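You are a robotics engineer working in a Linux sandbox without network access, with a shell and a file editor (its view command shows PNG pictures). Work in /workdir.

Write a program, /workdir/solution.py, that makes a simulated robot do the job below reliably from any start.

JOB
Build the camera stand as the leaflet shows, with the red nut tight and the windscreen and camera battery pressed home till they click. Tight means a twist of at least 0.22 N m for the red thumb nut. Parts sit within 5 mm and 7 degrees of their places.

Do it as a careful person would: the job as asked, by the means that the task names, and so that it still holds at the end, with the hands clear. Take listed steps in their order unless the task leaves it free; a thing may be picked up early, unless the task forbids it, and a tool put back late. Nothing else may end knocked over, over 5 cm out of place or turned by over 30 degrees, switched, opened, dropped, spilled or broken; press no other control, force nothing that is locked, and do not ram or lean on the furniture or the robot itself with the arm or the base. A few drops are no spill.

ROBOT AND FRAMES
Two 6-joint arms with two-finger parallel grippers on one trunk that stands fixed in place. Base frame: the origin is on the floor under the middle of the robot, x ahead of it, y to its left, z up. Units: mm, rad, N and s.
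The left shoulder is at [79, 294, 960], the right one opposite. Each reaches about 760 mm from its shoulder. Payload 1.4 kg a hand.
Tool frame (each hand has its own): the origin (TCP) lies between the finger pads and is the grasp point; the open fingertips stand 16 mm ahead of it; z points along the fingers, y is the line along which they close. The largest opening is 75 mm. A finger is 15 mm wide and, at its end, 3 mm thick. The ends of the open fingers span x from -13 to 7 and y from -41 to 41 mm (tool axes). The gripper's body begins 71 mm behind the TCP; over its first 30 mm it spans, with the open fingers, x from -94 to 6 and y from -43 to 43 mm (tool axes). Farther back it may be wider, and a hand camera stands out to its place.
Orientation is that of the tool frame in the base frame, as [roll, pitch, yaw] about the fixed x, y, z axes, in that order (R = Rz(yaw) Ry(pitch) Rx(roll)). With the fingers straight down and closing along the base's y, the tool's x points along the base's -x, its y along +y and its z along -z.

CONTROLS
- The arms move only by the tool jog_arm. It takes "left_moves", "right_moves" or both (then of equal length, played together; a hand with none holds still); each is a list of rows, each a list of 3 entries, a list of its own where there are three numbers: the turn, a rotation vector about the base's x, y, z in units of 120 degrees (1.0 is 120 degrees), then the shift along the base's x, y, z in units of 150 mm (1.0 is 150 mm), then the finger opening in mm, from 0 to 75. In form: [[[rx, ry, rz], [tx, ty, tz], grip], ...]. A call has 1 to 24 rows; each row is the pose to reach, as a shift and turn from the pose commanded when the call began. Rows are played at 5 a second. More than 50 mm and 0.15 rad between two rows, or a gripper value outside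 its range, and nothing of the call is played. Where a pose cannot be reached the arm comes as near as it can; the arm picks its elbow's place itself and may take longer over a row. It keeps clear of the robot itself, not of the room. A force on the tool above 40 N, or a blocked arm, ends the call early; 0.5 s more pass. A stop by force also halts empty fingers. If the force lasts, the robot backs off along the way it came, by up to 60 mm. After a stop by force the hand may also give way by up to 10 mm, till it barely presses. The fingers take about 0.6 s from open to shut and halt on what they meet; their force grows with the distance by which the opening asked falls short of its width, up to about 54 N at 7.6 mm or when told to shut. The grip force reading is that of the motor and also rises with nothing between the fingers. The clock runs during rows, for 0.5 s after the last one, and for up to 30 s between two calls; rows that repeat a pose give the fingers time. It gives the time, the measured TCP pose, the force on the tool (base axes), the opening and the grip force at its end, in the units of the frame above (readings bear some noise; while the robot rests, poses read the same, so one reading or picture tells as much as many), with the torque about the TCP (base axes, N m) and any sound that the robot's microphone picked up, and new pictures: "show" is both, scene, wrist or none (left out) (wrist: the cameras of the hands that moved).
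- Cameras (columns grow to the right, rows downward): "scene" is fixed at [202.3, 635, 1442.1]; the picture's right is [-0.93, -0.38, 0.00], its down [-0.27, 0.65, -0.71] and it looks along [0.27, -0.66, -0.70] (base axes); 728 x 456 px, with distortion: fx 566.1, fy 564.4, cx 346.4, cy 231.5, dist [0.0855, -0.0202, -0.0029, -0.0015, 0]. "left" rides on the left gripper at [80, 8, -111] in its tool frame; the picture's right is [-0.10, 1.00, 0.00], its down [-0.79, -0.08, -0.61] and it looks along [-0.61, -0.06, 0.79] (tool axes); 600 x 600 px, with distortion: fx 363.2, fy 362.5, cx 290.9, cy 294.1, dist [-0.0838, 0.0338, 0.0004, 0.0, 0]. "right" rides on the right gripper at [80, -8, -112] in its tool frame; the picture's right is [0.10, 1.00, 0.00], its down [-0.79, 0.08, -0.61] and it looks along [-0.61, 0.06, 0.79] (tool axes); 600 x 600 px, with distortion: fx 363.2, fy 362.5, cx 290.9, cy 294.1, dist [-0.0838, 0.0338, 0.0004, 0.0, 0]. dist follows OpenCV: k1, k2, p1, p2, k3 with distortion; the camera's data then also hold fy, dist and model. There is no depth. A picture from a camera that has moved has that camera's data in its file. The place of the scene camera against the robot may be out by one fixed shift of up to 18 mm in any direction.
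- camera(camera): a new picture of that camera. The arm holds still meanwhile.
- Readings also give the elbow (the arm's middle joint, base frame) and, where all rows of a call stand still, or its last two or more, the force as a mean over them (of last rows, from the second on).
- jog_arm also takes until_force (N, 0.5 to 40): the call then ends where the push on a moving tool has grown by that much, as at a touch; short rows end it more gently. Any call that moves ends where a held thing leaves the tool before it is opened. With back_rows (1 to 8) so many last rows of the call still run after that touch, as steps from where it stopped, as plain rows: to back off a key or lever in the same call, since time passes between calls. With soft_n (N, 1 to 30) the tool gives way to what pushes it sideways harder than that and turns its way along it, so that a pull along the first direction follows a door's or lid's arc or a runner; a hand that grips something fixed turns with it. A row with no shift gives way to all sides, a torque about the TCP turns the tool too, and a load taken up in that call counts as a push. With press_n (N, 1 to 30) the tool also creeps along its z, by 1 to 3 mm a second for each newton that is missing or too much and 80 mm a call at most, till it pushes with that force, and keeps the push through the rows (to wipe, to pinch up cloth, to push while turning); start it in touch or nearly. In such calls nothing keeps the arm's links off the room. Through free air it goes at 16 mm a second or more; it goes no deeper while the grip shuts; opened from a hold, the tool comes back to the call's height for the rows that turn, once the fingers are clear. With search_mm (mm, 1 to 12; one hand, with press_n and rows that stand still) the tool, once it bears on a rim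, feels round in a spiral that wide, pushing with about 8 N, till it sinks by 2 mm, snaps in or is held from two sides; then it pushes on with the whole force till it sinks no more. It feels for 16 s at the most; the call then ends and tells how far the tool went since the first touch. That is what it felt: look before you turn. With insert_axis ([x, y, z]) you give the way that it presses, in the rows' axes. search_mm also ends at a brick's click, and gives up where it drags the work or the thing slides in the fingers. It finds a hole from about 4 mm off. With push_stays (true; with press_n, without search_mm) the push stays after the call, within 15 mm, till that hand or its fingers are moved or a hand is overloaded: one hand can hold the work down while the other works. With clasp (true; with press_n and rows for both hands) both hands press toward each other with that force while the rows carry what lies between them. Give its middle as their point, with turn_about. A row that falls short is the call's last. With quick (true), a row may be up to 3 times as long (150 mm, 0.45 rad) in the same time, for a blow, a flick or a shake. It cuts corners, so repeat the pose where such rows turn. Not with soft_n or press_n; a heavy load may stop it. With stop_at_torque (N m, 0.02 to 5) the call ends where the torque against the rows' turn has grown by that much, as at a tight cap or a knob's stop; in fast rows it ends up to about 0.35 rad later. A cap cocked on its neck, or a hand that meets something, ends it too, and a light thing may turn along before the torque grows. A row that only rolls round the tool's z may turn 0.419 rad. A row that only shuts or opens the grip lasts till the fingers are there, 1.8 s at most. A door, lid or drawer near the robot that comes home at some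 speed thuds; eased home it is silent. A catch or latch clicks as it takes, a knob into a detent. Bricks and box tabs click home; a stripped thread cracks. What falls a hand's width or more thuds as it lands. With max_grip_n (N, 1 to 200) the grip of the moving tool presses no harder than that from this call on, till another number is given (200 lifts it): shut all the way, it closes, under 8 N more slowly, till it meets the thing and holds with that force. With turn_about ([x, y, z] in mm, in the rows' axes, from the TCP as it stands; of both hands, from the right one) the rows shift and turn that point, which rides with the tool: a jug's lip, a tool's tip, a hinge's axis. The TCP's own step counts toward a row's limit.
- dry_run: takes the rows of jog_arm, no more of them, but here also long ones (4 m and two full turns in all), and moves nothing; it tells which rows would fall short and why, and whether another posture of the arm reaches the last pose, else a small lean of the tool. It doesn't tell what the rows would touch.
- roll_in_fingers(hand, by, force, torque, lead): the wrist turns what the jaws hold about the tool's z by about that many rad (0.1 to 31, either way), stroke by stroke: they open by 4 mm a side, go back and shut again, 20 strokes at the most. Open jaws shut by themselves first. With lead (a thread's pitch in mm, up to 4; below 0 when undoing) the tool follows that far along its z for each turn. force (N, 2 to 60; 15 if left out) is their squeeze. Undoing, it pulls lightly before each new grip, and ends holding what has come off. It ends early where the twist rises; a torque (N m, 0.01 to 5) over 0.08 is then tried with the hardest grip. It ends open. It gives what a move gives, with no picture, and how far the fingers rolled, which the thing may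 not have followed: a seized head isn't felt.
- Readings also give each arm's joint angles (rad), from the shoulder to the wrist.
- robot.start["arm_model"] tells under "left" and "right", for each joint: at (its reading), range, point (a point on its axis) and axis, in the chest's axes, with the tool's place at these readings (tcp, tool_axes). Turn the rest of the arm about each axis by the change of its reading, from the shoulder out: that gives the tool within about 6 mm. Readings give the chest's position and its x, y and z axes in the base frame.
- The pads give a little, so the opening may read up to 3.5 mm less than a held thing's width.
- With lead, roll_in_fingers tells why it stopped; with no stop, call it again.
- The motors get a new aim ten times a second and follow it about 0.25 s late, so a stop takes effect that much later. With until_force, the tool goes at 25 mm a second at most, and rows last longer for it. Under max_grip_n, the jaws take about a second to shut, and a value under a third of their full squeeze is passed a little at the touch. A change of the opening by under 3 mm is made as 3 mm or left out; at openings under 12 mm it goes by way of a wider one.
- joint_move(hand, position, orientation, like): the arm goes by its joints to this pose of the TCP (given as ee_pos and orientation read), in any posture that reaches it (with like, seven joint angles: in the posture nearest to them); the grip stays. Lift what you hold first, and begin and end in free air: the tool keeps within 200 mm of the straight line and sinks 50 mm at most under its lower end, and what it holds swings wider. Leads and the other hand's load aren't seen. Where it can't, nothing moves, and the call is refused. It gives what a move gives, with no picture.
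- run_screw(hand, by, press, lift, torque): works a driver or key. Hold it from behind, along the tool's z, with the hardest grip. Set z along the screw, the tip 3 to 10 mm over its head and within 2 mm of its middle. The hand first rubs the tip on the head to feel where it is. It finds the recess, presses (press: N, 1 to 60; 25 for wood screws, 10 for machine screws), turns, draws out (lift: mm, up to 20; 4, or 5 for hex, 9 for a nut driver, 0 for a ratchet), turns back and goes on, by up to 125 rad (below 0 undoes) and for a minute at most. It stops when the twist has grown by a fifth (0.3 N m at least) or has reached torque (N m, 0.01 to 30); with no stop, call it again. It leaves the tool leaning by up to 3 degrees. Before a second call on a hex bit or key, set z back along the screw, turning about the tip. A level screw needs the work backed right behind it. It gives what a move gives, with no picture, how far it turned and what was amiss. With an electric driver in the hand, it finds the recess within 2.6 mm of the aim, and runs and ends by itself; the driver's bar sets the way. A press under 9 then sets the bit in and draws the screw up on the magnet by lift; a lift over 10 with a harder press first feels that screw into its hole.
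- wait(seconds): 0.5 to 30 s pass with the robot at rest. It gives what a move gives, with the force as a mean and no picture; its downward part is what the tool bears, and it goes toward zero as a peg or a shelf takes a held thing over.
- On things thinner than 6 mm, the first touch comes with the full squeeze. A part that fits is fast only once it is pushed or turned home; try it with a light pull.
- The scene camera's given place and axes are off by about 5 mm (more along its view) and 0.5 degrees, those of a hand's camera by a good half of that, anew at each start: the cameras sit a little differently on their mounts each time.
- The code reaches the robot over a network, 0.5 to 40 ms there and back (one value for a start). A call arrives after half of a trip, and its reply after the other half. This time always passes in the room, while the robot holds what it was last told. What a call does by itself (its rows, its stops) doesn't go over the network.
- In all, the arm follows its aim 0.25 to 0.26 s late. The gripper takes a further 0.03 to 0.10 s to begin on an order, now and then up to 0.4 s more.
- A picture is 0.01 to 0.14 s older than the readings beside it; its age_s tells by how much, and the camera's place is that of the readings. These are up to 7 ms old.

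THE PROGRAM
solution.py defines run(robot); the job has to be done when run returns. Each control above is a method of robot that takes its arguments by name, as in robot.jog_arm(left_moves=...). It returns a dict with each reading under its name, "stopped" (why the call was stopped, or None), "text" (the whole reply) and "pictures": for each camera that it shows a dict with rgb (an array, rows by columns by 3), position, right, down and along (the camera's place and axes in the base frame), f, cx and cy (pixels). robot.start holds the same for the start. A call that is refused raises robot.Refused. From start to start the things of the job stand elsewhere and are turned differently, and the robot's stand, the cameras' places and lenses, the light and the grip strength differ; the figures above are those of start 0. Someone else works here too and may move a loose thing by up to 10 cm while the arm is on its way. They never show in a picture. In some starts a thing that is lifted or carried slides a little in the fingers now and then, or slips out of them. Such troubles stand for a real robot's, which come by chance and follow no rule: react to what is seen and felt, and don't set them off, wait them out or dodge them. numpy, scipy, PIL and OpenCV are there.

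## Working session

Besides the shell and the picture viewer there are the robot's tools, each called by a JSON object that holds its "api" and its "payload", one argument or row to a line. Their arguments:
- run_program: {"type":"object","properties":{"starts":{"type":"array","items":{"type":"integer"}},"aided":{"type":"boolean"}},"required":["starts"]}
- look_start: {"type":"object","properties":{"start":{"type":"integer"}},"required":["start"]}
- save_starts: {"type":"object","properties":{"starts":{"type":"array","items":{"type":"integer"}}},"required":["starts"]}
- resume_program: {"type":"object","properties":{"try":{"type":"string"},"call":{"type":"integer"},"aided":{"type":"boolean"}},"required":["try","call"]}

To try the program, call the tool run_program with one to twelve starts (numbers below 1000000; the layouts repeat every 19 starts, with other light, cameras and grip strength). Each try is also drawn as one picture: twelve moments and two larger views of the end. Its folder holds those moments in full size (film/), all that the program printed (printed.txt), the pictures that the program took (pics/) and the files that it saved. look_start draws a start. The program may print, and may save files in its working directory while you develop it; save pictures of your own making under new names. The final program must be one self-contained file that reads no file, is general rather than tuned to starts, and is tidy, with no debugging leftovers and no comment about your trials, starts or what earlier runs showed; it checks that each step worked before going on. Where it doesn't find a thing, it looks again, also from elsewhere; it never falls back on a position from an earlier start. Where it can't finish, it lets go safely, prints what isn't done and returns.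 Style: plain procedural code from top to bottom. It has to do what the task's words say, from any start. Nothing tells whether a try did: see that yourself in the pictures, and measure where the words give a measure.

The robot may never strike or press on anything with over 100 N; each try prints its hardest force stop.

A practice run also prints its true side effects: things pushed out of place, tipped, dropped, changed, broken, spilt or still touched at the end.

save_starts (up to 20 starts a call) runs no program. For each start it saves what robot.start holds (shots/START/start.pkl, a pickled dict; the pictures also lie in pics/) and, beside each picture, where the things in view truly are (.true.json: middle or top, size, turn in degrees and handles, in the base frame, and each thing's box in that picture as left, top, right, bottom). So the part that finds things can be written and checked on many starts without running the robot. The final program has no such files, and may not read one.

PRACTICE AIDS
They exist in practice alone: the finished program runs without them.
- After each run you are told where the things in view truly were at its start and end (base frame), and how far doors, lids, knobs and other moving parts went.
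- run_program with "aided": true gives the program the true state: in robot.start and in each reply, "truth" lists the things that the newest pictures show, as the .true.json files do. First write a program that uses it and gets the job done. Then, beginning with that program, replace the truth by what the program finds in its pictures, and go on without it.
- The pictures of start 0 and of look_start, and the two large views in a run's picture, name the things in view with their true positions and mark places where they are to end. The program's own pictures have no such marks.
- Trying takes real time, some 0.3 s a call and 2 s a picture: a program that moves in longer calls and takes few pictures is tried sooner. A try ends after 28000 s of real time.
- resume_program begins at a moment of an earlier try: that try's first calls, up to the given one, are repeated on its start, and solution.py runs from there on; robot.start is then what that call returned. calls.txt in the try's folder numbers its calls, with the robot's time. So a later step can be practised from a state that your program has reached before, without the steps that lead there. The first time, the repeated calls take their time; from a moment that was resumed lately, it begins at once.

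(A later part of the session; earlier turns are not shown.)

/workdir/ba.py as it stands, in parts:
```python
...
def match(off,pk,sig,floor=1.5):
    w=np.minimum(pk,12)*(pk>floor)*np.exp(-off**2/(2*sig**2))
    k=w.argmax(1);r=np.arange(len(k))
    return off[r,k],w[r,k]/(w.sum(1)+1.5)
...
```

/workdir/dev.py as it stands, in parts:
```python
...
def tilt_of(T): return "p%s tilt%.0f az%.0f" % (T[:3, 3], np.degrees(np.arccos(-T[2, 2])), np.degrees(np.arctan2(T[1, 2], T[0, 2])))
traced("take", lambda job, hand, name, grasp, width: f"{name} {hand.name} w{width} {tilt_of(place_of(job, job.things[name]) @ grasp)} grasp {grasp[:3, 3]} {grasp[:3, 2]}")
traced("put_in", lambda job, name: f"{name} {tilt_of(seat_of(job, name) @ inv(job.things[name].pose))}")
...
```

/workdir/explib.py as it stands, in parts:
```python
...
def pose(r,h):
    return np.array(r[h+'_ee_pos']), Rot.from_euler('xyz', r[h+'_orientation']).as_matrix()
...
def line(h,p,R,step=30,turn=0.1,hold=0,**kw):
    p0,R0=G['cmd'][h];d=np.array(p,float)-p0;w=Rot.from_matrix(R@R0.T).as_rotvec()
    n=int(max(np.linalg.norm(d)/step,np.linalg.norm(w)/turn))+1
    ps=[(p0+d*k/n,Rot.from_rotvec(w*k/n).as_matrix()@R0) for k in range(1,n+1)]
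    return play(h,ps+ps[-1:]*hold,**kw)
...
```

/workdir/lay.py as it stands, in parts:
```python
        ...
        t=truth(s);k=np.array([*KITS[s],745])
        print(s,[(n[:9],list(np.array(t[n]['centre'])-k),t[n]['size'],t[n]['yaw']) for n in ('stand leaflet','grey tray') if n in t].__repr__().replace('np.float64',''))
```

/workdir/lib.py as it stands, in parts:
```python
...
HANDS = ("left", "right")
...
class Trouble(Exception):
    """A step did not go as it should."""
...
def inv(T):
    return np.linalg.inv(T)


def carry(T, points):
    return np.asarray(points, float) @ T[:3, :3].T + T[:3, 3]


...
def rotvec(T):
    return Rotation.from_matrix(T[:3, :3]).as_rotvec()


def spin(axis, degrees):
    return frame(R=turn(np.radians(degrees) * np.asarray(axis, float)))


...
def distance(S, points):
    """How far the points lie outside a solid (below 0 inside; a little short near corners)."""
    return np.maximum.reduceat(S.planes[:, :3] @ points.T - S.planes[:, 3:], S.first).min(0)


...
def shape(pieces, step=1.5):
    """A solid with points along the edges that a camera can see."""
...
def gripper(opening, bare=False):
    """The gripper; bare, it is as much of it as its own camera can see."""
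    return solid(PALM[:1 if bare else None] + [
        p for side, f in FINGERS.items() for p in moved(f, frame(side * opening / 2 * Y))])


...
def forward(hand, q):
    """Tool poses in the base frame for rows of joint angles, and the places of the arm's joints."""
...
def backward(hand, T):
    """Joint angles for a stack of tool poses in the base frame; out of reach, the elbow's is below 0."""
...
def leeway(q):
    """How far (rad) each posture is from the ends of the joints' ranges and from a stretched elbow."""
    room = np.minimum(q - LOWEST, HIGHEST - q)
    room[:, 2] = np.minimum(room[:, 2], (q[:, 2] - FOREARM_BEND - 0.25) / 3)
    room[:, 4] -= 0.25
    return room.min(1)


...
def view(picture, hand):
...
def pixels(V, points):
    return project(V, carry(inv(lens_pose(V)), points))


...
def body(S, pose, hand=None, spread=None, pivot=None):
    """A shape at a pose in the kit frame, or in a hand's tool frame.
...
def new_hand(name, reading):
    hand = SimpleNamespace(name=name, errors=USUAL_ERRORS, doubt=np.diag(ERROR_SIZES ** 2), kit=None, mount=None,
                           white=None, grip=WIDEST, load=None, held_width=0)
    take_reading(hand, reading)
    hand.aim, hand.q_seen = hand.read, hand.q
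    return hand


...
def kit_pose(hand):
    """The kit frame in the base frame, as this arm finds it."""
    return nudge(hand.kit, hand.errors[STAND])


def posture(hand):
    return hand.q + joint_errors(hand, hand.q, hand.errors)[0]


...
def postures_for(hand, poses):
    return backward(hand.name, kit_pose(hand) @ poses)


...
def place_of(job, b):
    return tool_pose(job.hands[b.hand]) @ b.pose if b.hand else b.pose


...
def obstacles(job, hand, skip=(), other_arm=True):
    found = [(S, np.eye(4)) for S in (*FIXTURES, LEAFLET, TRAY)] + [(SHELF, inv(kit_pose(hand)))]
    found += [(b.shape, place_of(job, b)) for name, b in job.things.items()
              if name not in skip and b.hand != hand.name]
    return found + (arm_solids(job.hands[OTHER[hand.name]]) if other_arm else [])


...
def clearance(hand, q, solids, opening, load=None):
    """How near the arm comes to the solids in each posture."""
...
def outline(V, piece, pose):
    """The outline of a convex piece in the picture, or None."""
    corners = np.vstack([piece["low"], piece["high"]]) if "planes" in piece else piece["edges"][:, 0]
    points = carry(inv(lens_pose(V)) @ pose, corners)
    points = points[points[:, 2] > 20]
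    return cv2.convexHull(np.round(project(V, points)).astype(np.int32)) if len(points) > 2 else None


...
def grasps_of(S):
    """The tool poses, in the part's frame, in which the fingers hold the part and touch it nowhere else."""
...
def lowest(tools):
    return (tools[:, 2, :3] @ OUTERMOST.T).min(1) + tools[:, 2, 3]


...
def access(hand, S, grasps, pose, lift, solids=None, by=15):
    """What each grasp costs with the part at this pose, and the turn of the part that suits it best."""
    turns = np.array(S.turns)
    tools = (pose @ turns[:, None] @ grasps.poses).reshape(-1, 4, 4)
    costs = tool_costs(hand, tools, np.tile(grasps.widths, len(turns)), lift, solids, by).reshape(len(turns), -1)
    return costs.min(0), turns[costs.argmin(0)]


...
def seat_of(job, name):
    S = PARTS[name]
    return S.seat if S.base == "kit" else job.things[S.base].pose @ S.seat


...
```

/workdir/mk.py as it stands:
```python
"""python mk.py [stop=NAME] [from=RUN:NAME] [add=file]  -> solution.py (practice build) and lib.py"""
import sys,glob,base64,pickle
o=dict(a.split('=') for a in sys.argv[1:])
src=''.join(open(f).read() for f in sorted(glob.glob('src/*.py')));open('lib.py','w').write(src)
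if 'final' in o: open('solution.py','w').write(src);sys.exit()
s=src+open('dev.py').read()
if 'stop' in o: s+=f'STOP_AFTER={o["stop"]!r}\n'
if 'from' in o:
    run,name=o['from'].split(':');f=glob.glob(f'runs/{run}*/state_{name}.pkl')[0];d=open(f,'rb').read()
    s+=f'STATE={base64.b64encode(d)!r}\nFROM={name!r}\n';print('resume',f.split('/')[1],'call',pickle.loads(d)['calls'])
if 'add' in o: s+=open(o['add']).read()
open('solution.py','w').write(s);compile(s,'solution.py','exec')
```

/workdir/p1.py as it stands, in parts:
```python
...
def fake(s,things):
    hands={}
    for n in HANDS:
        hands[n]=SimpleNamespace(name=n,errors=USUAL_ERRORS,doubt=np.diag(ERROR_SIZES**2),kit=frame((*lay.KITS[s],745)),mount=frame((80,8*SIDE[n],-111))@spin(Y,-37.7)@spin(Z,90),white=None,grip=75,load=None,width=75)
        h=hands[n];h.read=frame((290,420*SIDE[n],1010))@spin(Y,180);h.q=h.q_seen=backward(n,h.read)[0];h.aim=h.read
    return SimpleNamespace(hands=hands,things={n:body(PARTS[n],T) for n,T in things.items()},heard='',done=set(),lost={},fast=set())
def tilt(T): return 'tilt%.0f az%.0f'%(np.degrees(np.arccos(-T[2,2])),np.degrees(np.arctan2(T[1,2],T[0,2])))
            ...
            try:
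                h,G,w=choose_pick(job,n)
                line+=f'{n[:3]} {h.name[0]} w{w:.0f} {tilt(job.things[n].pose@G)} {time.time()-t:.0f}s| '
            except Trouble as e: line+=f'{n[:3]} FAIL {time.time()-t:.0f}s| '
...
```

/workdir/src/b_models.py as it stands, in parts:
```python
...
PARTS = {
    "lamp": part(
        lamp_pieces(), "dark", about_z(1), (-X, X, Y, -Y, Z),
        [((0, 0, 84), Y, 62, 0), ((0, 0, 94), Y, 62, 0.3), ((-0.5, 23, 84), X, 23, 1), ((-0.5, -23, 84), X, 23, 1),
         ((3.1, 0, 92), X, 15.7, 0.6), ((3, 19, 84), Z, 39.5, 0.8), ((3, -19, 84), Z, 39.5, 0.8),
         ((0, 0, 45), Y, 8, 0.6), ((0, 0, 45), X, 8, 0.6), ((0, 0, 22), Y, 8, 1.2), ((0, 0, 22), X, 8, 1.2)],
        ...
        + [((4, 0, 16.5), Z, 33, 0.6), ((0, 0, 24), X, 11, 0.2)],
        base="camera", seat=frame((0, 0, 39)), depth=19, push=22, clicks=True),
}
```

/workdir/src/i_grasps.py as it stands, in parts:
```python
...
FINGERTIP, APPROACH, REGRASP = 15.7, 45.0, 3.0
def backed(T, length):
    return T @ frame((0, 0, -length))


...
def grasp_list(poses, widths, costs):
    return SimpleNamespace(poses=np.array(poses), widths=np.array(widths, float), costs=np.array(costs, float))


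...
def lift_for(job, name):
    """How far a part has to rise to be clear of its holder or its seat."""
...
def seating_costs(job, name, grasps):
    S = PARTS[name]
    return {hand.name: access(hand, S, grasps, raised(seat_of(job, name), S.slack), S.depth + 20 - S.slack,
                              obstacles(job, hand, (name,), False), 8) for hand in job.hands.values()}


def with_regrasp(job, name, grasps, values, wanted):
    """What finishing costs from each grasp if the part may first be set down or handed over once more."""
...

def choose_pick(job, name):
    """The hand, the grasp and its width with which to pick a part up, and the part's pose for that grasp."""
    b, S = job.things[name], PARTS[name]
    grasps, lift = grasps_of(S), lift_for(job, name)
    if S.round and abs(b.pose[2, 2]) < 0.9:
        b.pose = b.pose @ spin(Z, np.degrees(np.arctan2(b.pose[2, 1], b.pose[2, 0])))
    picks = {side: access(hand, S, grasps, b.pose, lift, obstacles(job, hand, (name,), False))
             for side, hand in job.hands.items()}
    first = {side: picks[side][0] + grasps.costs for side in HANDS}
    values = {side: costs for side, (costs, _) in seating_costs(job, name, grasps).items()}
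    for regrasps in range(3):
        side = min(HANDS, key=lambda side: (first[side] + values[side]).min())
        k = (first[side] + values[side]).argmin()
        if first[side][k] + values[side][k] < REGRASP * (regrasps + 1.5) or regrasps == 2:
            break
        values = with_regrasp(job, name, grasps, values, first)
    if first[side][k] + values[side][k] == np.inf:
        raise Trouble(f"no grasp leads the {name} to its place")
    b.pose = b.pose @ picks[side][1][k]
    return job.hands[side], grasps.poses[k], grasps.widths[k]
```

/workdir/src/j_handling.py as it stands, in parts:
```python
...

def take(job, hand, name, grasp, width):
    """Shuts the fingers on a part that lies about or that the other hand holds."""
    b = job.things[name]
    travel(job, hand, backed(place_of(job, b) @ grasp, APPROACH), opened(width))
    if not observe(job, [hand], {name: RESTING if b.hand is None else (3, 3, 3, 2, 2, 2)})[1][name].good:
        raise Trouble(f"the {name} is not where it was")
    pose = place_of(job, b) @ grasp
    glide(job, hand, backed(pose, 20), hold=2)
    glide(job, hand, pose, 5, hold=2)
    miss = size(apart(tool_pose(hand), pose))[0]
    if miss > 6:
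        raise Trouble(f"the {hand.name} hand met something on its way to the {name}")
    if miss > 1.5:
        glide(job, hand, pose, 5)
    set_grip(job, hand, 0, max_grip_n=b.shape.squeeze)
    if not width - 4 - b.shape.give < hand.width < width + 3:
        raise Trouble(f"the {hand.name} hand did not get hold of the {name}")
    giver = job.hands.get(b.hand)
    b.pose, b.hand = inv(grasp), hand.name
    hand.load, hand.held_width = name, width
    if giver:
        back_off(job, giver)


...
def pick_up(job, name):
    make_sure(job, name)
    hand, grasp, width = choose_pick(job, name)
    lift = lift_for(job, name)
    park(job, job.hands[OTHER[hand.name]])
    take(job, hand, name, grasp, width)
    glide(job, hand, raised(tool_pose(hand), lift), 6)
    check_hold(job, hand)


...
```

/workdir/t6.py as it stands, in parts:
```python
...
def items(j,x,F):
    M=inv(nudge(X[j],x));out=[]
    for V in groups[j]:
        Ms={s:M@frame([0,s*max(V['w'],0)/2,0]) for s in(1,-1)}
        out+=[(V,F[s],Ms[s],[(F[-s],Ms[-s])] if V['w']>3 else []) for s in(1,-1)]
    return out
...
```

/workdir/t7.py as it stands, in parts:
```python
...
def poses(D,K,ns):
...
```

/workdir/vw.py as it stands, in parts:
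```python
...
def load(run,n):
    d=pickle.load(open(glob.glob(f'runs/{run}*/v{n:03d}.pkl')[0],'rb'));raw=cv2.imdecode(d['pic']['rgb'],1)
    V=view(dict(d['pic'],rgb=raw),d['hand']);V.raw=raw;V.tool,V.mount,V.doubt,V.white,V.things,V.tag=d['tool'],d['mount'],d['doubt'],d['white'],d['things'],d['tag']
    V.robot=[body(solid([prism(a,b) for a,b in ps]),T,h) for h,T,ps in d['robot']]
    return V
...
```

```bash
cd /workdir; sed -i 's/depth=19, push=22/depth=19, slack=2, push=22/' src/b_models.py; python mk.py; python lay.py | head -9; python - <<'E'
from p1 import *
found=pickle.load(open('tmp/found.pkl','rb'));s=2
job=fake(s,found[s]);n='arm';S=PARTS[n];b=job.things[n]
print({k:carry(v.pose,v.shape.middle).round() for k,v in job.things.items()},b.pose.round(1))
for m in ('lamp','diffuser','microphone','windscreen','post'): job.things[m]=body(PARTS[m],seat_of(job,m));job.done.add(m)
g=grasps_of(S);h=job.hands['left']
for solids in (None,obstacles(job,h,(n,),False)):
    c=access(h,S,g,b.pose,30,solids)[0];print((c<np.inf).sum())
T=b.pose@g.poses;ok=(T[:,2,2]<.5)&(lowest(T)>-5);print(ok.sum(),np.sort(leeway(postures_for(h,T[ok])))[::-1][:10])
c=access(h,S,g,b.pose,30,None)[0]
for k in np.flatnonzero(c<np.inf)[:40:4]:
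    q=postures_for(h,T[k]);print(tilt(T[k]),T[k][:3,3].round(),[round(float(clearance(h,q,[o],47)[0])) for o in obstacles(job,h,(n,),False)])
E
```

```text
10 K(498,0) L(131,-94,12 y-28 t90) A(47,308,10 y39 t0) C(-143,22,29 y-31 t0) N(-43,154,11 y-32 t0) W(-155,-166,14 y153 t90) B(59,-272,6 y-179 t90) 
11 K(448,50) L(148,-167,12 y179 t90) A(111,271,10 y32 t0) C(-90,-165,31 y-90 t0) N(49,150,11 y76 t0) W(-172,-2,12 y-135 t98) B(-19,-344,1 y-158 t90) 
12 K(398,50) L(110,-105,31 y-30 t90) A(0,285,10 y9 t0) C(-152,-60,29 y-141 t0) N(-119,152,11 y75 t0) W(-172,-121,12 y-137 t98) B(-135,-183,6 y-70 t90) 
13 K(498,-50) L(69,-156,11 y-175 t89) A(-34,197,10 y-103 t0) C(-144,43,29 y-121 t0) N(-168,-92,9 y84 t23) W(-30,-141,14 y-13 t90) B(-50,-325,3 y73 t91) 
14 K(498,100) L(66,-178,12 y-155 t90) A(25,185,10 y-179 t0) C(-134,-4,29 y-60 t0) N(-153,142,11 y16 t0) W(-130,70,14 y129 t90) B(-79,-292,6 y81 t90) 
15 K(448,50) L(141,-113,12 y-123 t89) A(99,288,10 y-91 t0) C(-90,-165,31 y-90 t0) N(5,153,11 y37 t0) W(-145,-88,14 y-49 t90) B(-90,-356,1 y-145 t90) 
16 K(448,0) L(133,-177,12 y-176 t90) A(99,284,10 y97 t0) C(-156,21,29 y-178 t0) N(-31,138,11 y-88 t0) W(-47,-142,14 y-19 t90) B(-22,-234,6 y-35 t90) 
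17 K(448,-50) L(130,-180,12 y177 t90) A(49,235,10 y0 t0) C(-159,92,29 y11 t0) N(-146,151,11 y-36 t0) W(11,-172,14 y148 t90) B(117,-337,1 y90 t90) 
18 K(498,0) L(140,65,12 y-23 t90) A(6,239,10 y155 t0) C(-126,-71,29 y-18 t0) N(44,138,11 y-102 t0) W(-137,-173,14 y150 t90) B(-20,-209,6 y34 t90) 
{'post': array([105., 175.,  94.]), 'microphone': array([ 120., -270.,   43.]), 'diffuser': array([  29., -255.,   25.]), 'nut': array([-141.,  140.,    7.]), 'arm': array([ 80., 277.,  10.]), 'windscreen': array([-134.,   10.,   11.]), 'battery': array([  -0., -391.,   -0.]), 'lamp': array([ 137., -112.,   11.]), 'camera': array([-135., -157.,   25.])} [[  0.1   1.   -0.   85.4]
 [ -1.    0.1  -0.  232. ]
 [  0.    0.    1.   -0.6]
 [  0.    0.    0.    1. ]]
0
0
100 [0.07 0.07 0.07 0.06 0.06 0.06 0.06 0.06 0.06 0.06]
```

```bash
cd /workdir; python - <<'E'
from p1 import *
found=pickle.load(open('tmp/found.pkl','rb'));s=2
job=fake(s,found[s]);n='arm';S=PARTS[n];b=job.things[n]
g=grasps_of(S);h=job.hands['left']
T=b.pose@g.poses;ok=np.flatnonzero((T[:,2,2]<.5)&(lowest(T)>-5));q=postures_for(h,T[ok]);print(h.kit[:3,3],kit_pose(h)[:3,3])
for k in np.argsort(-leeway(q))[:40:6]: print(tilt(T[ok[k]]),T[ok[k]][:3,3].round(),q[k],g.widths[ok[k]])
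E
```

```text
[498. 100. 745.] [498. 100. 745.]
tilt0 az4 [ 76. 311.  11.] [-0.13  1.28  0.69  1.17  1.57 -1.58] 52.0
tilt15 az-82 [ 85. 231.  16.] [-0.06  1.26  0.68  1.18  1.31 -1.51] 32.0
tilt15 az-82 [ 85. 232.  21.] [-0.06  1.26  0.67  1.19  1.31 -1.51] 32.0
tilt0 az4 [ 81. 265.  11.] [-0.04  1.29  0.66  1.18  1.57 -1.49] 32.0
tilt0 az4 [ 81. 265.  16.] [-0.04  1.29  0.66  1.19  1.57 -1.49] 32.0
tilt0 az4 [ 81. 265.  21.] [-0.21  1.29  0.64  1.21  1.57  1.48] 32.0
tilt30 az-83 [ 83. 251.  15.] [-0.18  1.31  0.61  1.25  1.05 -1.65] 32.0
```

```bash
cd /workdir; python - <<'E'
f='src/i_grasps.py';s=open(f).read()
a=s.index('def choose_pick(')
s=s[:a]+'''def picking_costs(job, name, hand, grasps):
    """For each grasp: what picking the part up costs, its turn for that, and a slant that helps the hand to reach."""
    b, solids, lift = job.things[name], obstacles(job, hand, (name,), False), lift_for(job, name)
    slants = np.array([spin(X, degrees) for degrees in ((0,) if lift > 30 else (0, 6, -6))])
    costs, turns = zip(*[access(hand, b.shape, grasp_list(grasps.poses @ T, grasps.widths, grasps.costs), b.pose, lift, solids)
                         for T in slants])
    costs = np.array(costs) + np.array([0, 2, 2])[:len(slants), None]
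    best = costs.argmin(0)
    return costs.min(0) + grasps.costs, np.array(turns)[best, np.arange(len(best))], slants[best]


def choose_pick(job, name):
    """The hand, the grasp, its width and the slant with which to pick a part up."""
    b, S = job.things[name], PARTS[name]
    grasps = grasps_of(S)
    if S.round and abs(b.pose[2, 2]) < 0.9:
        b.pose = b.pose @ spin(Z, np.degrees(np.arctan2(b.pose[2, 1], b.pose[2, 0])))
    picks = {side: picking_costs(job, name, hand, grasps) for side, hand in job.hands.items()}
    first = {side: picks[side][0] for side in HANDS}
    values = {side: costs for side, (costs, _) in seating_costs(job, name, grasps).items()}
    for regrasps in range(3):
        side = min(HANDS, key=lambda side: (first[side] + values[side]).min())
        k = (first[side] + values[side]).argmin()
        if first[side][k] + values[side][k] < REGRASP * (regrasps + 1.5) or regrasps == 2:
            break
        values = with_regrasp(job, name, grasps, values, first)
    if first[side][k] + values[side][k] == np.inf:
        raise Trouble(f"no grasp leads the {name} to its place")
    b.pose = b.pose @ picks[side][1][k]
    return job.hands[side], grasps.poses[k], grasps.widths[k], picks[side][2][k]
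'''
open(f,'w').write(s)
f='src/j_handling.py';s=open(f).read()
s=s.replace('def take(job, hand, name, grasp, width):','def take(job, hand, name, grasp, width, slant=np.eye(4)):')
s=s.replace('backed(place_of(job, b) @ grasp, APPROACH)','backed(place_of(job, b) @ grasp @ slant, APPROACH)').replace('    pose = place_of(job, b) @ grasp\n','    pose = place_of(job, b) @ grasp @ slant\n')
s=s.replace('hand, grasp, width = choose_pick','hand, grasp, width, slant = choose_pick').replace('''    take(job, hand, name, grasp, width)
    glide''','''    take(job, hand, name, grasp, width, slant)
    glide''')
open(f,'w').write(s)
f='dev.py';s=open(f).read()
s=s.replace('lambda job, hand, name, grasp, width: f"{name} {hand.name} w{width}','lambda job, hand, name, grasp, width, slant=np.eye(4): f"{name} {hand.name} w{width} slant{np.degrees(rotvec(slant)[0]):.0f}')
open(f,'w').write(s)
E
sed -i 's/h,G,w=choose_pick/h,G,w,sl=choose_pick/; s/ w{w:.0f} / w{w:.0f}{"S" if sl[1,2] else ""} /' p1.py; python mk.py; python p1.py 2 9 13| cut -c1-400
```

```text
lamp 997 0.9s; diffuser 1296 0.5s; microphone 548 0.2s; windscreen 576 0.2s; post 509 0.3s; arm 507 0.5s; nut 144 0.0s; camera 652 0.3s; battery 1152 0.2s; 
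 2 lam l w40 tilt47 az-27 1s| dif l w55 tilt60 az0 1s| mic r w16 tilt61 az14 1s| win l w30 tilt16 az-89 2s| pos l w20 tilt60 az-0 0s| arm l w32S tilt15 az-82 1s| nut l w33 tilt46 az-69 1s| cam l w40 tilt47 az-11 0s| bat r w25 tilt1 az-125 1s| 
 9 lam l w62S tilt1 az23 0s| dif l w3 tilt45 az-89 1s| mic r w16 tilt60 az15 1s| win l w30 tilt46 az-22 3s| pos l w20 tilt75 az0 0s| arm l w32 tilt31 az3 0s| nut l w33 tilt27 az-58 1s| cam l w40 tilt45 az-82 0s| bat r w25S tilt29 az69 2s| 
13 lam r w8 tilt16 az93 0s| dif r w55 tilt45 az-1 1s| mic r w16 tilt61 az15 1s| win r w30 tilt30 az77 2s| pos l w20 tilt61 az0 0s| arm l w32 tilt15 az-10 0s| nut r w33 tilt46 az98 1s| cam r w40 tilt60 az58 0s| bat r w25 tilt10 az82 1s| 
```

{"api": "run_program", "payload": {
  "starts": [0,2,12]
}}

```text
start 0: the program ran to its end; ended at 1009 s after 473 calls; force stops 0; side effects: none; picture: runs/026_start0/film.png
truly, at the start (base frame, mm): silver post middle [603.0, 175.0, 839.0], turned -90.0 degrees; blue camera arm middle [507.0, 303.0, 755.0], turned -9.0 degrees; black camera middle [357.0, 54.0, 774.0], turned 93.0 degrees; small lamp middle [638.0, -52.0, 757.0], turned 3.0 degrees; white diffuser middle [528.0, -255.0, 770.0], turned -90.0 degrees; red thumb nut middle [419.0, 189.0, 756.0], turned -26.0 degrees; yellow camera battery middle [569.0, -352.0, 746.0], turned -163.0 degrees; orange windscreen middle [337.0, -110.0, 760.0], turned -77.0 degrees; stand plate middle [498.0, 0.0, 767.0], turned -90.0 degrees; grey kit board middle [508.0, 0.0, 755.0], turned -90.0 degrees
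truly, at the end (base frame, mm): silver post middle [559.0, 0.0, 847.0], turned -90.0 degrees; blue camera arm middle [513.0, -1.0, 923.0], turned -88.0 degrees; black camera middle [478.0, -2.0, 934.0], turned -88.0 degrees; small lamp middle [560.0, 76.0, 805.0], turned -91.0 degrees; white diffuser middle [553.0, 76.0, 845.0], turned -91.0 degrees; silver microphone middle [560.0, -76.0, 797.0], turned -45.0 degrees; red thumb nut middle [558.0, 1.0, 939.0], turned 2.0 degrees; yellow camera battery middle [478.0, -2.0, 959.0], turned 92.0 degrees; orange windscreen middle [560.0, -76.0, 836.0], turned -162.0 degrees
[382] the left hand met something on its way to the battery
[394] the left hand met something on its way to the battery
[463] the battery does not sit in its place
The camera stand is built.

start 2: the program ran to its end; ended at 1925 s after 1062 calls; force stops 0; side effects: none; picture: runs/026_start2/film.png
truly, at the start (base frame, mm): silver post middle [603.0, 275.0, 839.0], turned -90.0 degrees; blue camera arm middle [577.0, 376.0, 755.0], turned -173.0 degrees; black camera middle [363.0, -56.0, 774.0], turned -101.0 degrees; small lamp middle [635.0, -12.0, 757.0], turned -26.0 degrees; white diffuser middle [528.0, -155.0, 770.0], turned -90.0 degrees; red thumb nut middle [357.0, 239.0, 756.0], turned -43.0 degrees; yellow camera battery middle [498.0, -289.0, 746.0], turned 54.0 degrees; orange windscreen middle [364.0, 110.0, 759.0], turned 1.0 degrees; stand plate middle [498.0, 100.0, 767.0], turned -90.0 degrees; grey kit board middle [508.0, 100.0, 755.0], turned -90.0 degrees
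truly, at the end (base frame, mm): silver post middle [603.0, 275.0, 839.0], turned -90.0 degrees; blue camera arm middle [578.0, 376.0, 755.0], turned -173.0 degrees; black camera middle [363.0, -56.0, 774.0], turned -101.0 degrees; small lamp middle [560.0, 176.0, 805.0], turned -90.0 degrees; silver microphone middle [560.0, 24.0, 797.0], turned -101.0 degrees; red thumb nut middle [357.0, 239.0, 756.0], turned -43.0 degrees; yellow camera battery middle [498.0, -289.0, 746.0], turned 54.0 degrees; orange windscreen middle [375.0, 81.0, 764.0], turned -91.0 degrees
[235] the windscreen does not enter its seat
[375] the windscreen does not enter its seat
[521] the windscreen does not enter its seat
[668] the windscreen does not enter its seat
[802] the windscreen does not enter its seat
[936] the windscreen does not enter its seat
[1052] the windscreen does not enter its seat
[1052] giving up on the windscreen
Not done: windscreen, post, arm, nut, camera, battery

start 12: the program ran to its end; ended at 1129 s after 476 calls; force stops 0; side effects: none; picture: runs/026_start12/film.png
truly, at the start (base frame, mm): silver post middle [503.0, 225.0, 839.0], turned -90.0 degrees; blue camera arm middle [398.0, 335.0, 755.0], turned 9.0 degrees; black camera middle [246.0, -10.0, 774.0], turned -141.0 degrees; small lamp middle [508.0, -55.0, 776.0], turned -30.0 degrees; white diffuser middle [428.0, -205.0, 770.0], turned -90.0 degrees; silver microphone middle [518.0, -220.0, 789.0], turned -90.0 degrees; red thumb nut middle [279.0, 202.0, 756.0], turned 75.0 degrees; yellow camera battery middle [263.0, -133.0, 751.0], turned -70.0 degrees; orange windscreen middle [226.0, -71.0, 757.0], turned -137.0 degrees; stand plate middle [398.0, 50.0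, 767.0], turned -90.0 degrees; grey kit board middle [408.0, 50.0, 755.0], turned -90.0 degrees; stand leaflet middle [698.0, 11.0, 873.0], turned -88.0 degrees
truly, at the end (base frame, mm): silver post middle [459.0, 50.0, 847.0], turned -90.0 degrees; blue camera arm middle [413.0, 51.0, 923.0], turned -91.0 degrees; black camera middle [378.0, 52.0, 933.0], turned -91.0 degrees; small lamp middle [459.0, 126.0, 805.0], turned -90.0 degrees; white diffuser middle [453.0, 126.0, 845.0], turned -90.0 degrees; silver microphone middle [460.0, -26.0, 797.0], turned -45.0 degrees; red thumb nut middle [457.0, 51.0, 939.0], turned 52.0 degrees; yellow camera battery middle [263.0, -133.0, 751.0], turned -70.0 degrees; orange windscreen middle [460.0, -26.0, 836.0], turned 157.0 degrees
[225] the nut is not where it was
[353] the left hand met something on its way to the battery
[369] the left hand met something on its way to the battery
[388] the left hand met something on its way to the battery
[407] the left hand met something on its way to the battery
[427] the left hand met something on its way to the battery
[447] the left hand met something on its way to the battery
[468] the left hand met something on its way to the battery
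[468] giving up on the battery
Not done: battery
```

```bash
cd /workdir; ./lg 026_start0 "TROUBLE|DONE|END|hunt|hand_over|set_down|put_aside|shake|press_home|Error|heard|take|put_in|sink" ; sed -n '/STATE battery/,/TROUBLE/p' runs/026_start0/log.txt | cut -c1-180 | head -12
```

```text
== 026_start0
[17 34s] take lamp right w39.5 slant0 p[155.7 -83.2  21.1] tilt46 az3 grasp [  8.4 -13.6  84. ] [-0.7 -0.7  0. ]
[24 57s] hand_over p[-134.8 -197.1  107.4] tilt52 az95
[27 65s] take lamp left w62.0 slant0 p[-127.4 -188.2  116.1] tilt70 az-69 grasp [-1.9  0.  85.9] [ 0.7  0.  -0.7]
[39 86s] put_in lamp p[61.1 75.9 92.1] tilt45 az-1
[52 111s] sink 4 reached 0.9 (1.2 0.4 0.9|0.5 -0.2 0.2) F [-5.5  2.4  7.4]
[58 114s] DONE lamp offset 0.5 mm 0.2 deg
[59 120s] take diffuser right w55.0 slant0 p[  23.2 -255.4   48. ] tilt60 az-1 grasp [6.7 0.  3.1] [-0.9  0.   0.5]
[67 134s] put_in diffuser p[ 50.2  76.3 121.9] tilt51 az-1
[83 163s] sink 3 reached 12.4 (-0.5 0.2 12.1|-0.2 -1.8 -0.2) F [-0.4 -0.3  2. ]
[89 166s] DONE diffuser offset 1.0 mm 1.3 deg
[90 172s] take microphone right w16.0 slant0 p[ 117.6 -270.7   59.4] tilt61 az15 grasp [-2.3  0.  59.4] [ 0.9  0.  -0.5]
[97 183s] put_in microphone p[ 64.1 -73.6  65.7] tilt66 az61
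[117 214s] sink 11 reached 2.0 (2.3 1.4 1.7|0.9 -0.5 0.1) F [-2.5 -0.7  1.6]
[123 218s] DONE microphone offset 2.1 mm 0.3 deg
[126 228s] take windscreen right w30.0 slant0 p[-156.6 -110.5   23. ] tilt50 az31 grasp [-6.7  0.  12.8] [ 0.9  0.  -0.5]
[134 246s] put_in windscreen p[ 61.8 -83.1  80.5] tilt58 az90
[145 266s] sink 3 reached 2.6 (0.2 0.8 2.5|0.9 -0.8 0.1) F [-7.   0.4  3.7]
[151 270s] press_home windscreen
[163 301s]    > jog_arm right {} F [2.5, 0.5, 16.7] T [-0.04, 0.01, -0.01] w 0.0 37.9 | ['heard: snap']
[166 304s] DONE windscreen offset 0.5 mm 1.6 deg
[167 309s] take post left w20.0 slant0 p[102.6 175.2  96.6] tilt60 az-0 grasp [ 2.3  0.  96.3] [-0.9  0.  -0.5]
[175 321s] put_in post p[ 57.8  -0.1 105.8] tilt59 az-1
[193 353s] sink 5 reached 0.2 (1.1 0.8 0.3|0.1 0.4 0.0) F [-3.1  1.4  3.8]
[199 356s] DONE post offset 0.3 mm 0.3 deg
[200 362s] take arm left w32.0 slant0 p[ 12.4 328.4  14.9] tilt45 az80 grasp [-20.4   0.   14.4] [ 0.7  0.  -0.7]
[208 378s] put_in arm p[ 42.2  -0.1 183.6] tilt45 az-0
[226 410s] sink 4 reached -0.0 (-0.2 0.6 -0.1|-0.1 -0.1 0.1) F [ 2.3 -2.3  1.3]
[232 414s] DONE arm offset 3.9 mm 4.7 deg
[233 420s] take nut left w33.0 slant0 p[-79.5 194.5  21.5] tilt41 az-91 grasp [ 0.   5.4 20.4] [ 0.  -0.7 -0.7]
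[240 431s] put_in nut p[ 57.5   2.5 202.1] tilt44 az-30
[250 448s] sink 2 reached 6.8 (0.7 0.2 6.8|-0.3 -0.0 0.1) F [ 0.8 -0.4  2. ]
[317 723s] DONE nut offset 1.3 mm 1.2 deg
[319 727s] take camera left w40.0 slant0 p[-142.4   53.8   42.7] tilt15 az4 grasp [ 0.7  0.  42.6] [-0.3  0.  -1. ]
[327 739s] set_down [-110.  160.    0.]
[335 758s] take camera right w40.0 slant0 p[-113.3  154.2   43.8] tilt60 az60 grasp [-6.7  0.  43.8] [ 0.9  0.  -0.5]
[343 772s] put_in camera p[-27.5   1.2 200.7] tilt60 az-1
[353 790s] sink 3 reached 0.2 (0.6 0.1 0.2|0.2 -0.3 -0.7) F [-0.1  0.8  3.5]
[359 793s] DONE camera offset 1.3 mm 1.2 deg
[360 799s] take battery right w25.0 slant0 p[  69.2 -341.3   17.6] tilt9 az-48 grasp [16.7  0.  27. ] [-1.  0. -0.]
[368 812s] set_down [-138.2  -14.3    5.5]
[377 835s] take battery left w25.0 slant0 p[-123.1   11.9   21.8] tilt15 az-120 grasp [-16.3   0.   30.3] [ 1.   0.  -0.3]
[382 846s] TROUBLE mount:2247 mount:2102 bring_home:2007 pick_up:1705 take:1649 Trouble('the left hand met something on its way to the battery')
[386 851s] hunt battery
[390 860s] take battery left w25.0 slant0 p[-123.4   13.2   23.5] tilt13 az-111 grasp [-16.3   0.   30.3] [ 1.   0.  -0.3]
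[394 870s] TROUBLE mount:2247 mount:2102 bring_home:2007 pick_up:1705 take:1649 Trouble('the left hand met something on its way to the battery')
[398 874s] hunt battery
[402 883s] take battery left w25.0 slant0 p[-121.9   15.8   22.6] tilt27 az-115 grasp [15.   0.  33.4] [-0.9  0.  -0.5]
[410 896s] put_in battery p[-36.3   1.3 231.6] tilt60 az-0
[441 953s] sink 17 reached -9.0 (-0.4 0.4 1.8|0.9 1.0 0.9) F [-2.2  1.1  4.6]
[447 956s] press_home battery
[460 984s]    > jog_arm right {} F [-5.9, -3.1, 23.7] T [-0.01, -0.09, 0.02] w 0.0 36.2 | ['heard: snap']
[463 989s] TROUBLE mount:2247 mount:2109 Trouble('the battery does not sit in its place')
[467 994s] hunt battery
[472 1005s] DONE battery offset 1.2 mm 5.1 deg
[473 1009s] END real 606 s
[359 793s] STATE battery 359
[359 793s] make_sure battery [182, 129, 91] calls 0 changed False
[360 799s] take battery right w25.0 slant0 p[  69.2 -341.3   17.6] tilt9 az-48 grasp [16.7  0.  27. ] [-1.  0. -0.]
[363 806s] o110 r kit0.73 (0.3 1.6 0.7|0.1 -0.1 0.2) battery 0.99/92 (-0.1 0.5 -1.0|8.2 2.5 0.3)
[368 812s] o111 r kit0.90 (-0.2 -0.6 -0.7|-0.1 0.1 -0.1) battery 0.85/89 (-0.2 -0.1 0.5|-0.4 0.1 0.1)
[368 812s] set_down [-138.2  -14.3    5.5]
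[371 822s] o112 r kit0.95 (-1.4 0.6 0.1|-0.0 0.1 0.2) battery 0.99/89 (0.0 -0.1 -0.1|-0.4 0.1 -0.1)
[373 825s] let_go F [-2.3 -2.7  1. ] slack (-0.3 -0.4 -0.8|0.2 0.0 -0.1)
[375 828s] make_sure battery [] calls 0 changed False
[377 835s] take battery left w25.0 slant0 p[-123.1   11.9   21.8] tilt15 az-120 grasp [-16.3   0.   30.3] [ 1.   0.  -0.3]
[380 842s] o113 l kit0.94 (0.7 0.7 0.6|0.1 -0.2 0.1) battery 1.00/72 (-0.1 -0.0 0.0|1.5 -0.6 -0.2)
[381 844s]    > jog_arm left {} F [-0.2, 3.0, 3.9] T [-0.01, 0.05, -0.05] w 39.9 0.0 | ['the left forearm leant on something, up to 4 N']
```

```bash
cd /workdir; W=200 ./lg 026 "leant|touch|brush|hit|knock" | cut -c1-30,90-200; W=150 ./lg 026_start12 "take|set_down|hand_over|adopt|TROUB" | sed -n '8,30p'; python - <<'E'
from lib import *
import pickle
np.set_printoptions(precision=1,suppress=True,linewidth=200)
def plays(run):
    f=open(f'runs/{run}/plays.pkl','rb');out=[]
    while True:
        try: out.append(pickle.load(f))
        except EOFError: return out
import re
for run in ('026_start0','026_start12'):
    st=pickle.load(open(f'runs/{run}/state_battery1.pkl','rb'));P={p['call']:p for p in plays(run)}
    calls=[int(re.match(r'\[(\d+)',l)[1]) for l in open(f'runs/{run}/log.txt') if 'leant' in l][:4]
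    for c in calls:
        p=P[c];h=st['hands'][p['hand']];h.read=p['read'];h.q=backward(h.name,h.read)[0];q=posture(h);T,J=forward(h.name,q);back=inv(kit_pose(h));J=carry(back,J[0])
        out=[]
        for n in ('camera','arm','nut','post','lamp','diffuser','windscreen'):
            pts=carry(st['things'][n]['pose'],PARTS[n].skin)
            for k in range(3):
                a,b=J[k],J[k+1];t=np.clip((pts-a)@(b-a)/((b-a)@(b-a)),0,1);d=np.linalg.norm(pts-a-t[:,None]*(b-a),axis=1);i=d.argmin()
                out.append((d[i].round(1),n,k,t[i].round(2),pts[i]-a-t[i]*(b-a)))
            d=distance(gripper(40),carry(inv(back@T[0]),pts));out.append((d.min().round(1)+48,n,'grip+48',0,carry(inv(back@T[0]),pts[d.argmin()])))
        print(run,c,'q',h.q,'J',J[1:].ravel(),sorted(out,key=lambda o:o[0])[:2].__repr__().replace('np.float64','').replace('array',''))
E
```

```text
== 026_start0
[381 844s]    > jog_arm left {the left forearm leant on something, up to 4 N']
[382 846s]    > jog_arm left { ['the left forearm leant on something, up to 30 N']
[383 848s]    > jog_arm left {'the left forearm leant on something, up to 29 N']
[384 849s]    > jog_arm left {w 48.9 0.1 | ['the left forearm leant on something, up to 12 N']
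[385 850s]    > jog_arm left {['the left forearm leant on something, up to 12 N']
[394 870s]    > jog_arm left {e left forearm leant on something, up to 11 N']
[395 871s]    > jog_arm left {['the left forearm leant on something, up to 9 N']
[396 872s]    > jog_arm left {w 48.9 0.1 | ['the left forearm leant on something, up to 6 N']
[397 874s]    > jog_arm left {['the left forearm leant on something, up to 5 N']
== 026_start12
== 026_start2
[17 37s]   adopt battery [-135.5 -183.3    5.8] up [-1. -0. -0.] 0.89 0.93 271 [431, 222]
[17 37s]   adopt lamp [ 110.1 -105.2   30.8] up [-0.  1.  0.] 0.91 0.81 997 [1136, 1073]
[17 37s]   adopt camera [-152.5  -59.2   29. ] up [-0.  0.  1.] 0.94 0.97 586 [628, 519, 489]
[17 37s] take lamp right w8.0 slant0 p[ 104.6 -114.6   37.5] tilt30 az62 grasp [ 0.   6.7 41.1] [ 0.  -0.9  0.5]
[24 58s] hand_over p[-108.7  151.2   72.6] tilt51 az107
[26 63s] take lamp left w15.7 slant0 p[-107.8  204.4   81.6] tilt45 az-110 grasp [ 3.1  1.4 94.3] [ 0.  -0.5 -0.9]
[58 122s] take diffuser right w3.0 slant0 p[  29.7 -261.2   47.5] tilt45 az90 grasp [ 0.  -5.4  3.6] [0.  0.7 0.7]
[86 167s] take microphone right w16.0 slant0 p[ 117.3 -270.6   59.4] tilt61 az15 grasp [-2.3  0.  59.4] [ 0.9  0.  -0.5]
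[112 220s] take windscreen right w30.0 slant0 p[-172.1 -121.3   19.2] tilt23 az132 grasp [ 6.7  0.  18.1] [-0.9  0.   0.5]
[121 235s] set_down [  -9.5 -123.5   14.9]
[128 255s] take windscreen right w30.0 slant0 p[   2.5 -144.3   22.3] tilt15 az120 grasp [-7.4  0.  24. ] [ 1.   0.  -0.3]
[169 333s] take post left w20.0 slant0 p[102.5 175.1  96.6] tilt60 az-0 grasp [ 2.3  0.  96.3] [-0.9  0.  -0.5]
[196 378s] take arm left w32.0 slant0 p[ -6.5 329.6  17.3] tilt31 az98 grasp [-0.8  0.  15.7] [ 0.5  0.  -0.9]
[223 425s] take nut left w33.0 slant0 p[-119.1  157.3   21.6] tilt40 az-93 grasp [ 0.   5.4 20.4] [ 0.  -0.7 -0.7]
[225 430s] TROUBLE mount:2247 mount:2102 bring_home:2007 pick_up:1705 take:1643 Trouble('the nut is not where it was')
[229 437s]   adopt nut [-78.5 217.3   8.3] up [-0.1 -0.   1. ] 0.99 0.97 96 [191, 153, 132]
[231 440s]   adopt nut [-78.5 217.7  11.5] up [-0. -0.  1.] 0.91 0.87 206 [307, 236]
[231 440s] take nut left w33.0 slant0 p[-80.5 222.4  21.2] tilt42 az-69 grasp [ 0.   5.4 20.4] [ 0.  -0.7 -0.7]
[322 746s] take camera left w40.0 slant0 p[-153.8  -57.8   47.5] tilt15 az-51 grasp [-2.   0.  47.4] [ 0.3  0.  -1. ]
[348 791s] take battery left w25.0 slant0 p[-145.2 -186.8   17.7] tilt1 az-146 grasp [11.7  0.  27. ] [-1.  0. -0.]
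[353 800s] TROUBLE mount:2247 mount:2102 bring_home:2007 pick_up:1705 take:1649 Trouble('the left hand met something on its way to the battery')
[359 814s]   adopt battery [-135.8 -183.     6.4] up [-1.  0. -0.] 0.88 0.88 98 [142, 82]
[362 820s]   adopt battery [-135.8 -183.1    6.1] up [-1.  0. -0.] 0.96 0.92 189 [287]
026_start0 381 q [0.6 0.7 1.7 0.6 1.3 1.6] J [-265.   197.8  414.   -87.3   87.1  273.4  -84.2   86.   199.6] [((68.3), 'arm', 'grip+48', 0, ([ -14.8,  -66.6, -124.3])), ((72.9), 'arm', 2, (1.0), ([ 40.2, -58. , -18.4]))]
026_start0 382 q [0.6 0.7 1.7 0.5 1.3 1.6] J [-262.1  193.4  409.9  -90.4   83.7  261.2  -84.    80.5  187.6] [((66.3), 'arm', 2, (1.0), ([ 40. , -52.5,  -6.5])), ((70.3), 'arm', 'grip+48', 0, ([ -23.8,  -58.9, -135.6]))]
026_start0 383 q [0.6 0.7 1.7 0.5 1.4 1.6] J [-263.1  195.5  411.6  -89.7   86.1  264.6  -82.3   82.3  191.2] [((67.2), 'arm', 2, (1.0), ([ 38.3, -54.3, -10.1])), ((69.4), 'arm', 'grip+48', 0, ([ -21.8,  -57.3, -130.7]))]
026_start0 384 q [0.6 0.7 1.7 0.5 1.4 1.6] J [-263.1  195.3  411.5  -89.3   85.5  265.4  -82.3   81.9  191.9] [((67.0), 'arm', 2, (1.0), ([ 38.2, -53.9, -10.8])), ((69.2), 'arm', 'grip+48', 0, ([ -22.1,  -57.1, -130.5]))]
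```

```bash
cd /workdir; sed -n '/STATE battery /,/hunt battery/p' runs/026_start12/log.txt | cut -c1-330 | head -12; python - <<'E'
from lib import *
import pickle,json
im=cv2.imread('start0/pics/000_scene.png');import glob
st=pickle.load(open('shots/0/start.pkl','rb'));P=st['pictures']['scene'];V=view(P,None);V.tool=V.given;V.mount=np.eye(4)
im=cv2.resize(P['rgb'][:,:,::-1],None,fx=2,fy=2,interpolation=cv2.INTER_CUBIC)
for n in HANDS:
    h=new_hand(n,st);T,J=forward(n,h.q);J=J[0]
    for k in range(3):
        for p in np.linspace(J[k],J[k+1],2): cv2.circle(im,tuple(np.int32(2*pixels(V,p))),int(2*48*566/np.linalg.norm(p-V.tool[:3,3])),(255,0,255),1)
        cv2.line(im,tuple(np.int32(2*pixels(V,J[k]))),tuple(np.int32(2*pixels(V,J[k+1]))),(0,255,255),1)
    for p in gripper(75).pieces:
        cv2.polylines(im,[2*outline(V,p,T[0])],True,(0,255,0),1)
cv2.imwrite('tmp/m.png',im[100:912,500:1456])
E
```

```text
[347 784s] STATE battery 347
[347 784s] make_sure battery [431, 222] calls 0 changed False
[348 791s] take battery left w25.0 slant0 p[-145.2 -186.8   17.7] tilt1 az-146 grasp [11.7  0.  27. ] [-1.  0. -0.]
[351 798s] o107 l kit0.69 (0.7 -0.2 1.8|0.1 -0.2 -0.3) battery 0.98/104 (-0.4 -0.1 -0.4|0.2 1.0 -0.0)
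[352 800s]    > jog_arm left {} F [-2.1, 7.4, 2.7] T [-0.02, 0.34, -0.05] w 39.8 0.0 | ["left hand out of reach, approached as far as the arm can: row 2 (row 2: the arm would meet the robot's body; short by 11.0 mm and 0.017 rad)"]
[353 800s]    > jog_arm left {} F [-2.4, 4.4, 3.2] T [-0.06, 0.24, -0.01] w 39.8 0.1 | ["left hand out of reach, approached as far as the arm can: row 1 (row 1: the arm would meet the robot's body; short by 4.0 mm and 0.0 rad)"]
[353 800s] TROUBLE mount:2247 mount:2102 bring_home:2007 pick_up:1705 take:1649 Trouble('the left hand met something on its way to the battery')
[353 800s] STATE battery1 353
[355 805s] hunt battery
```

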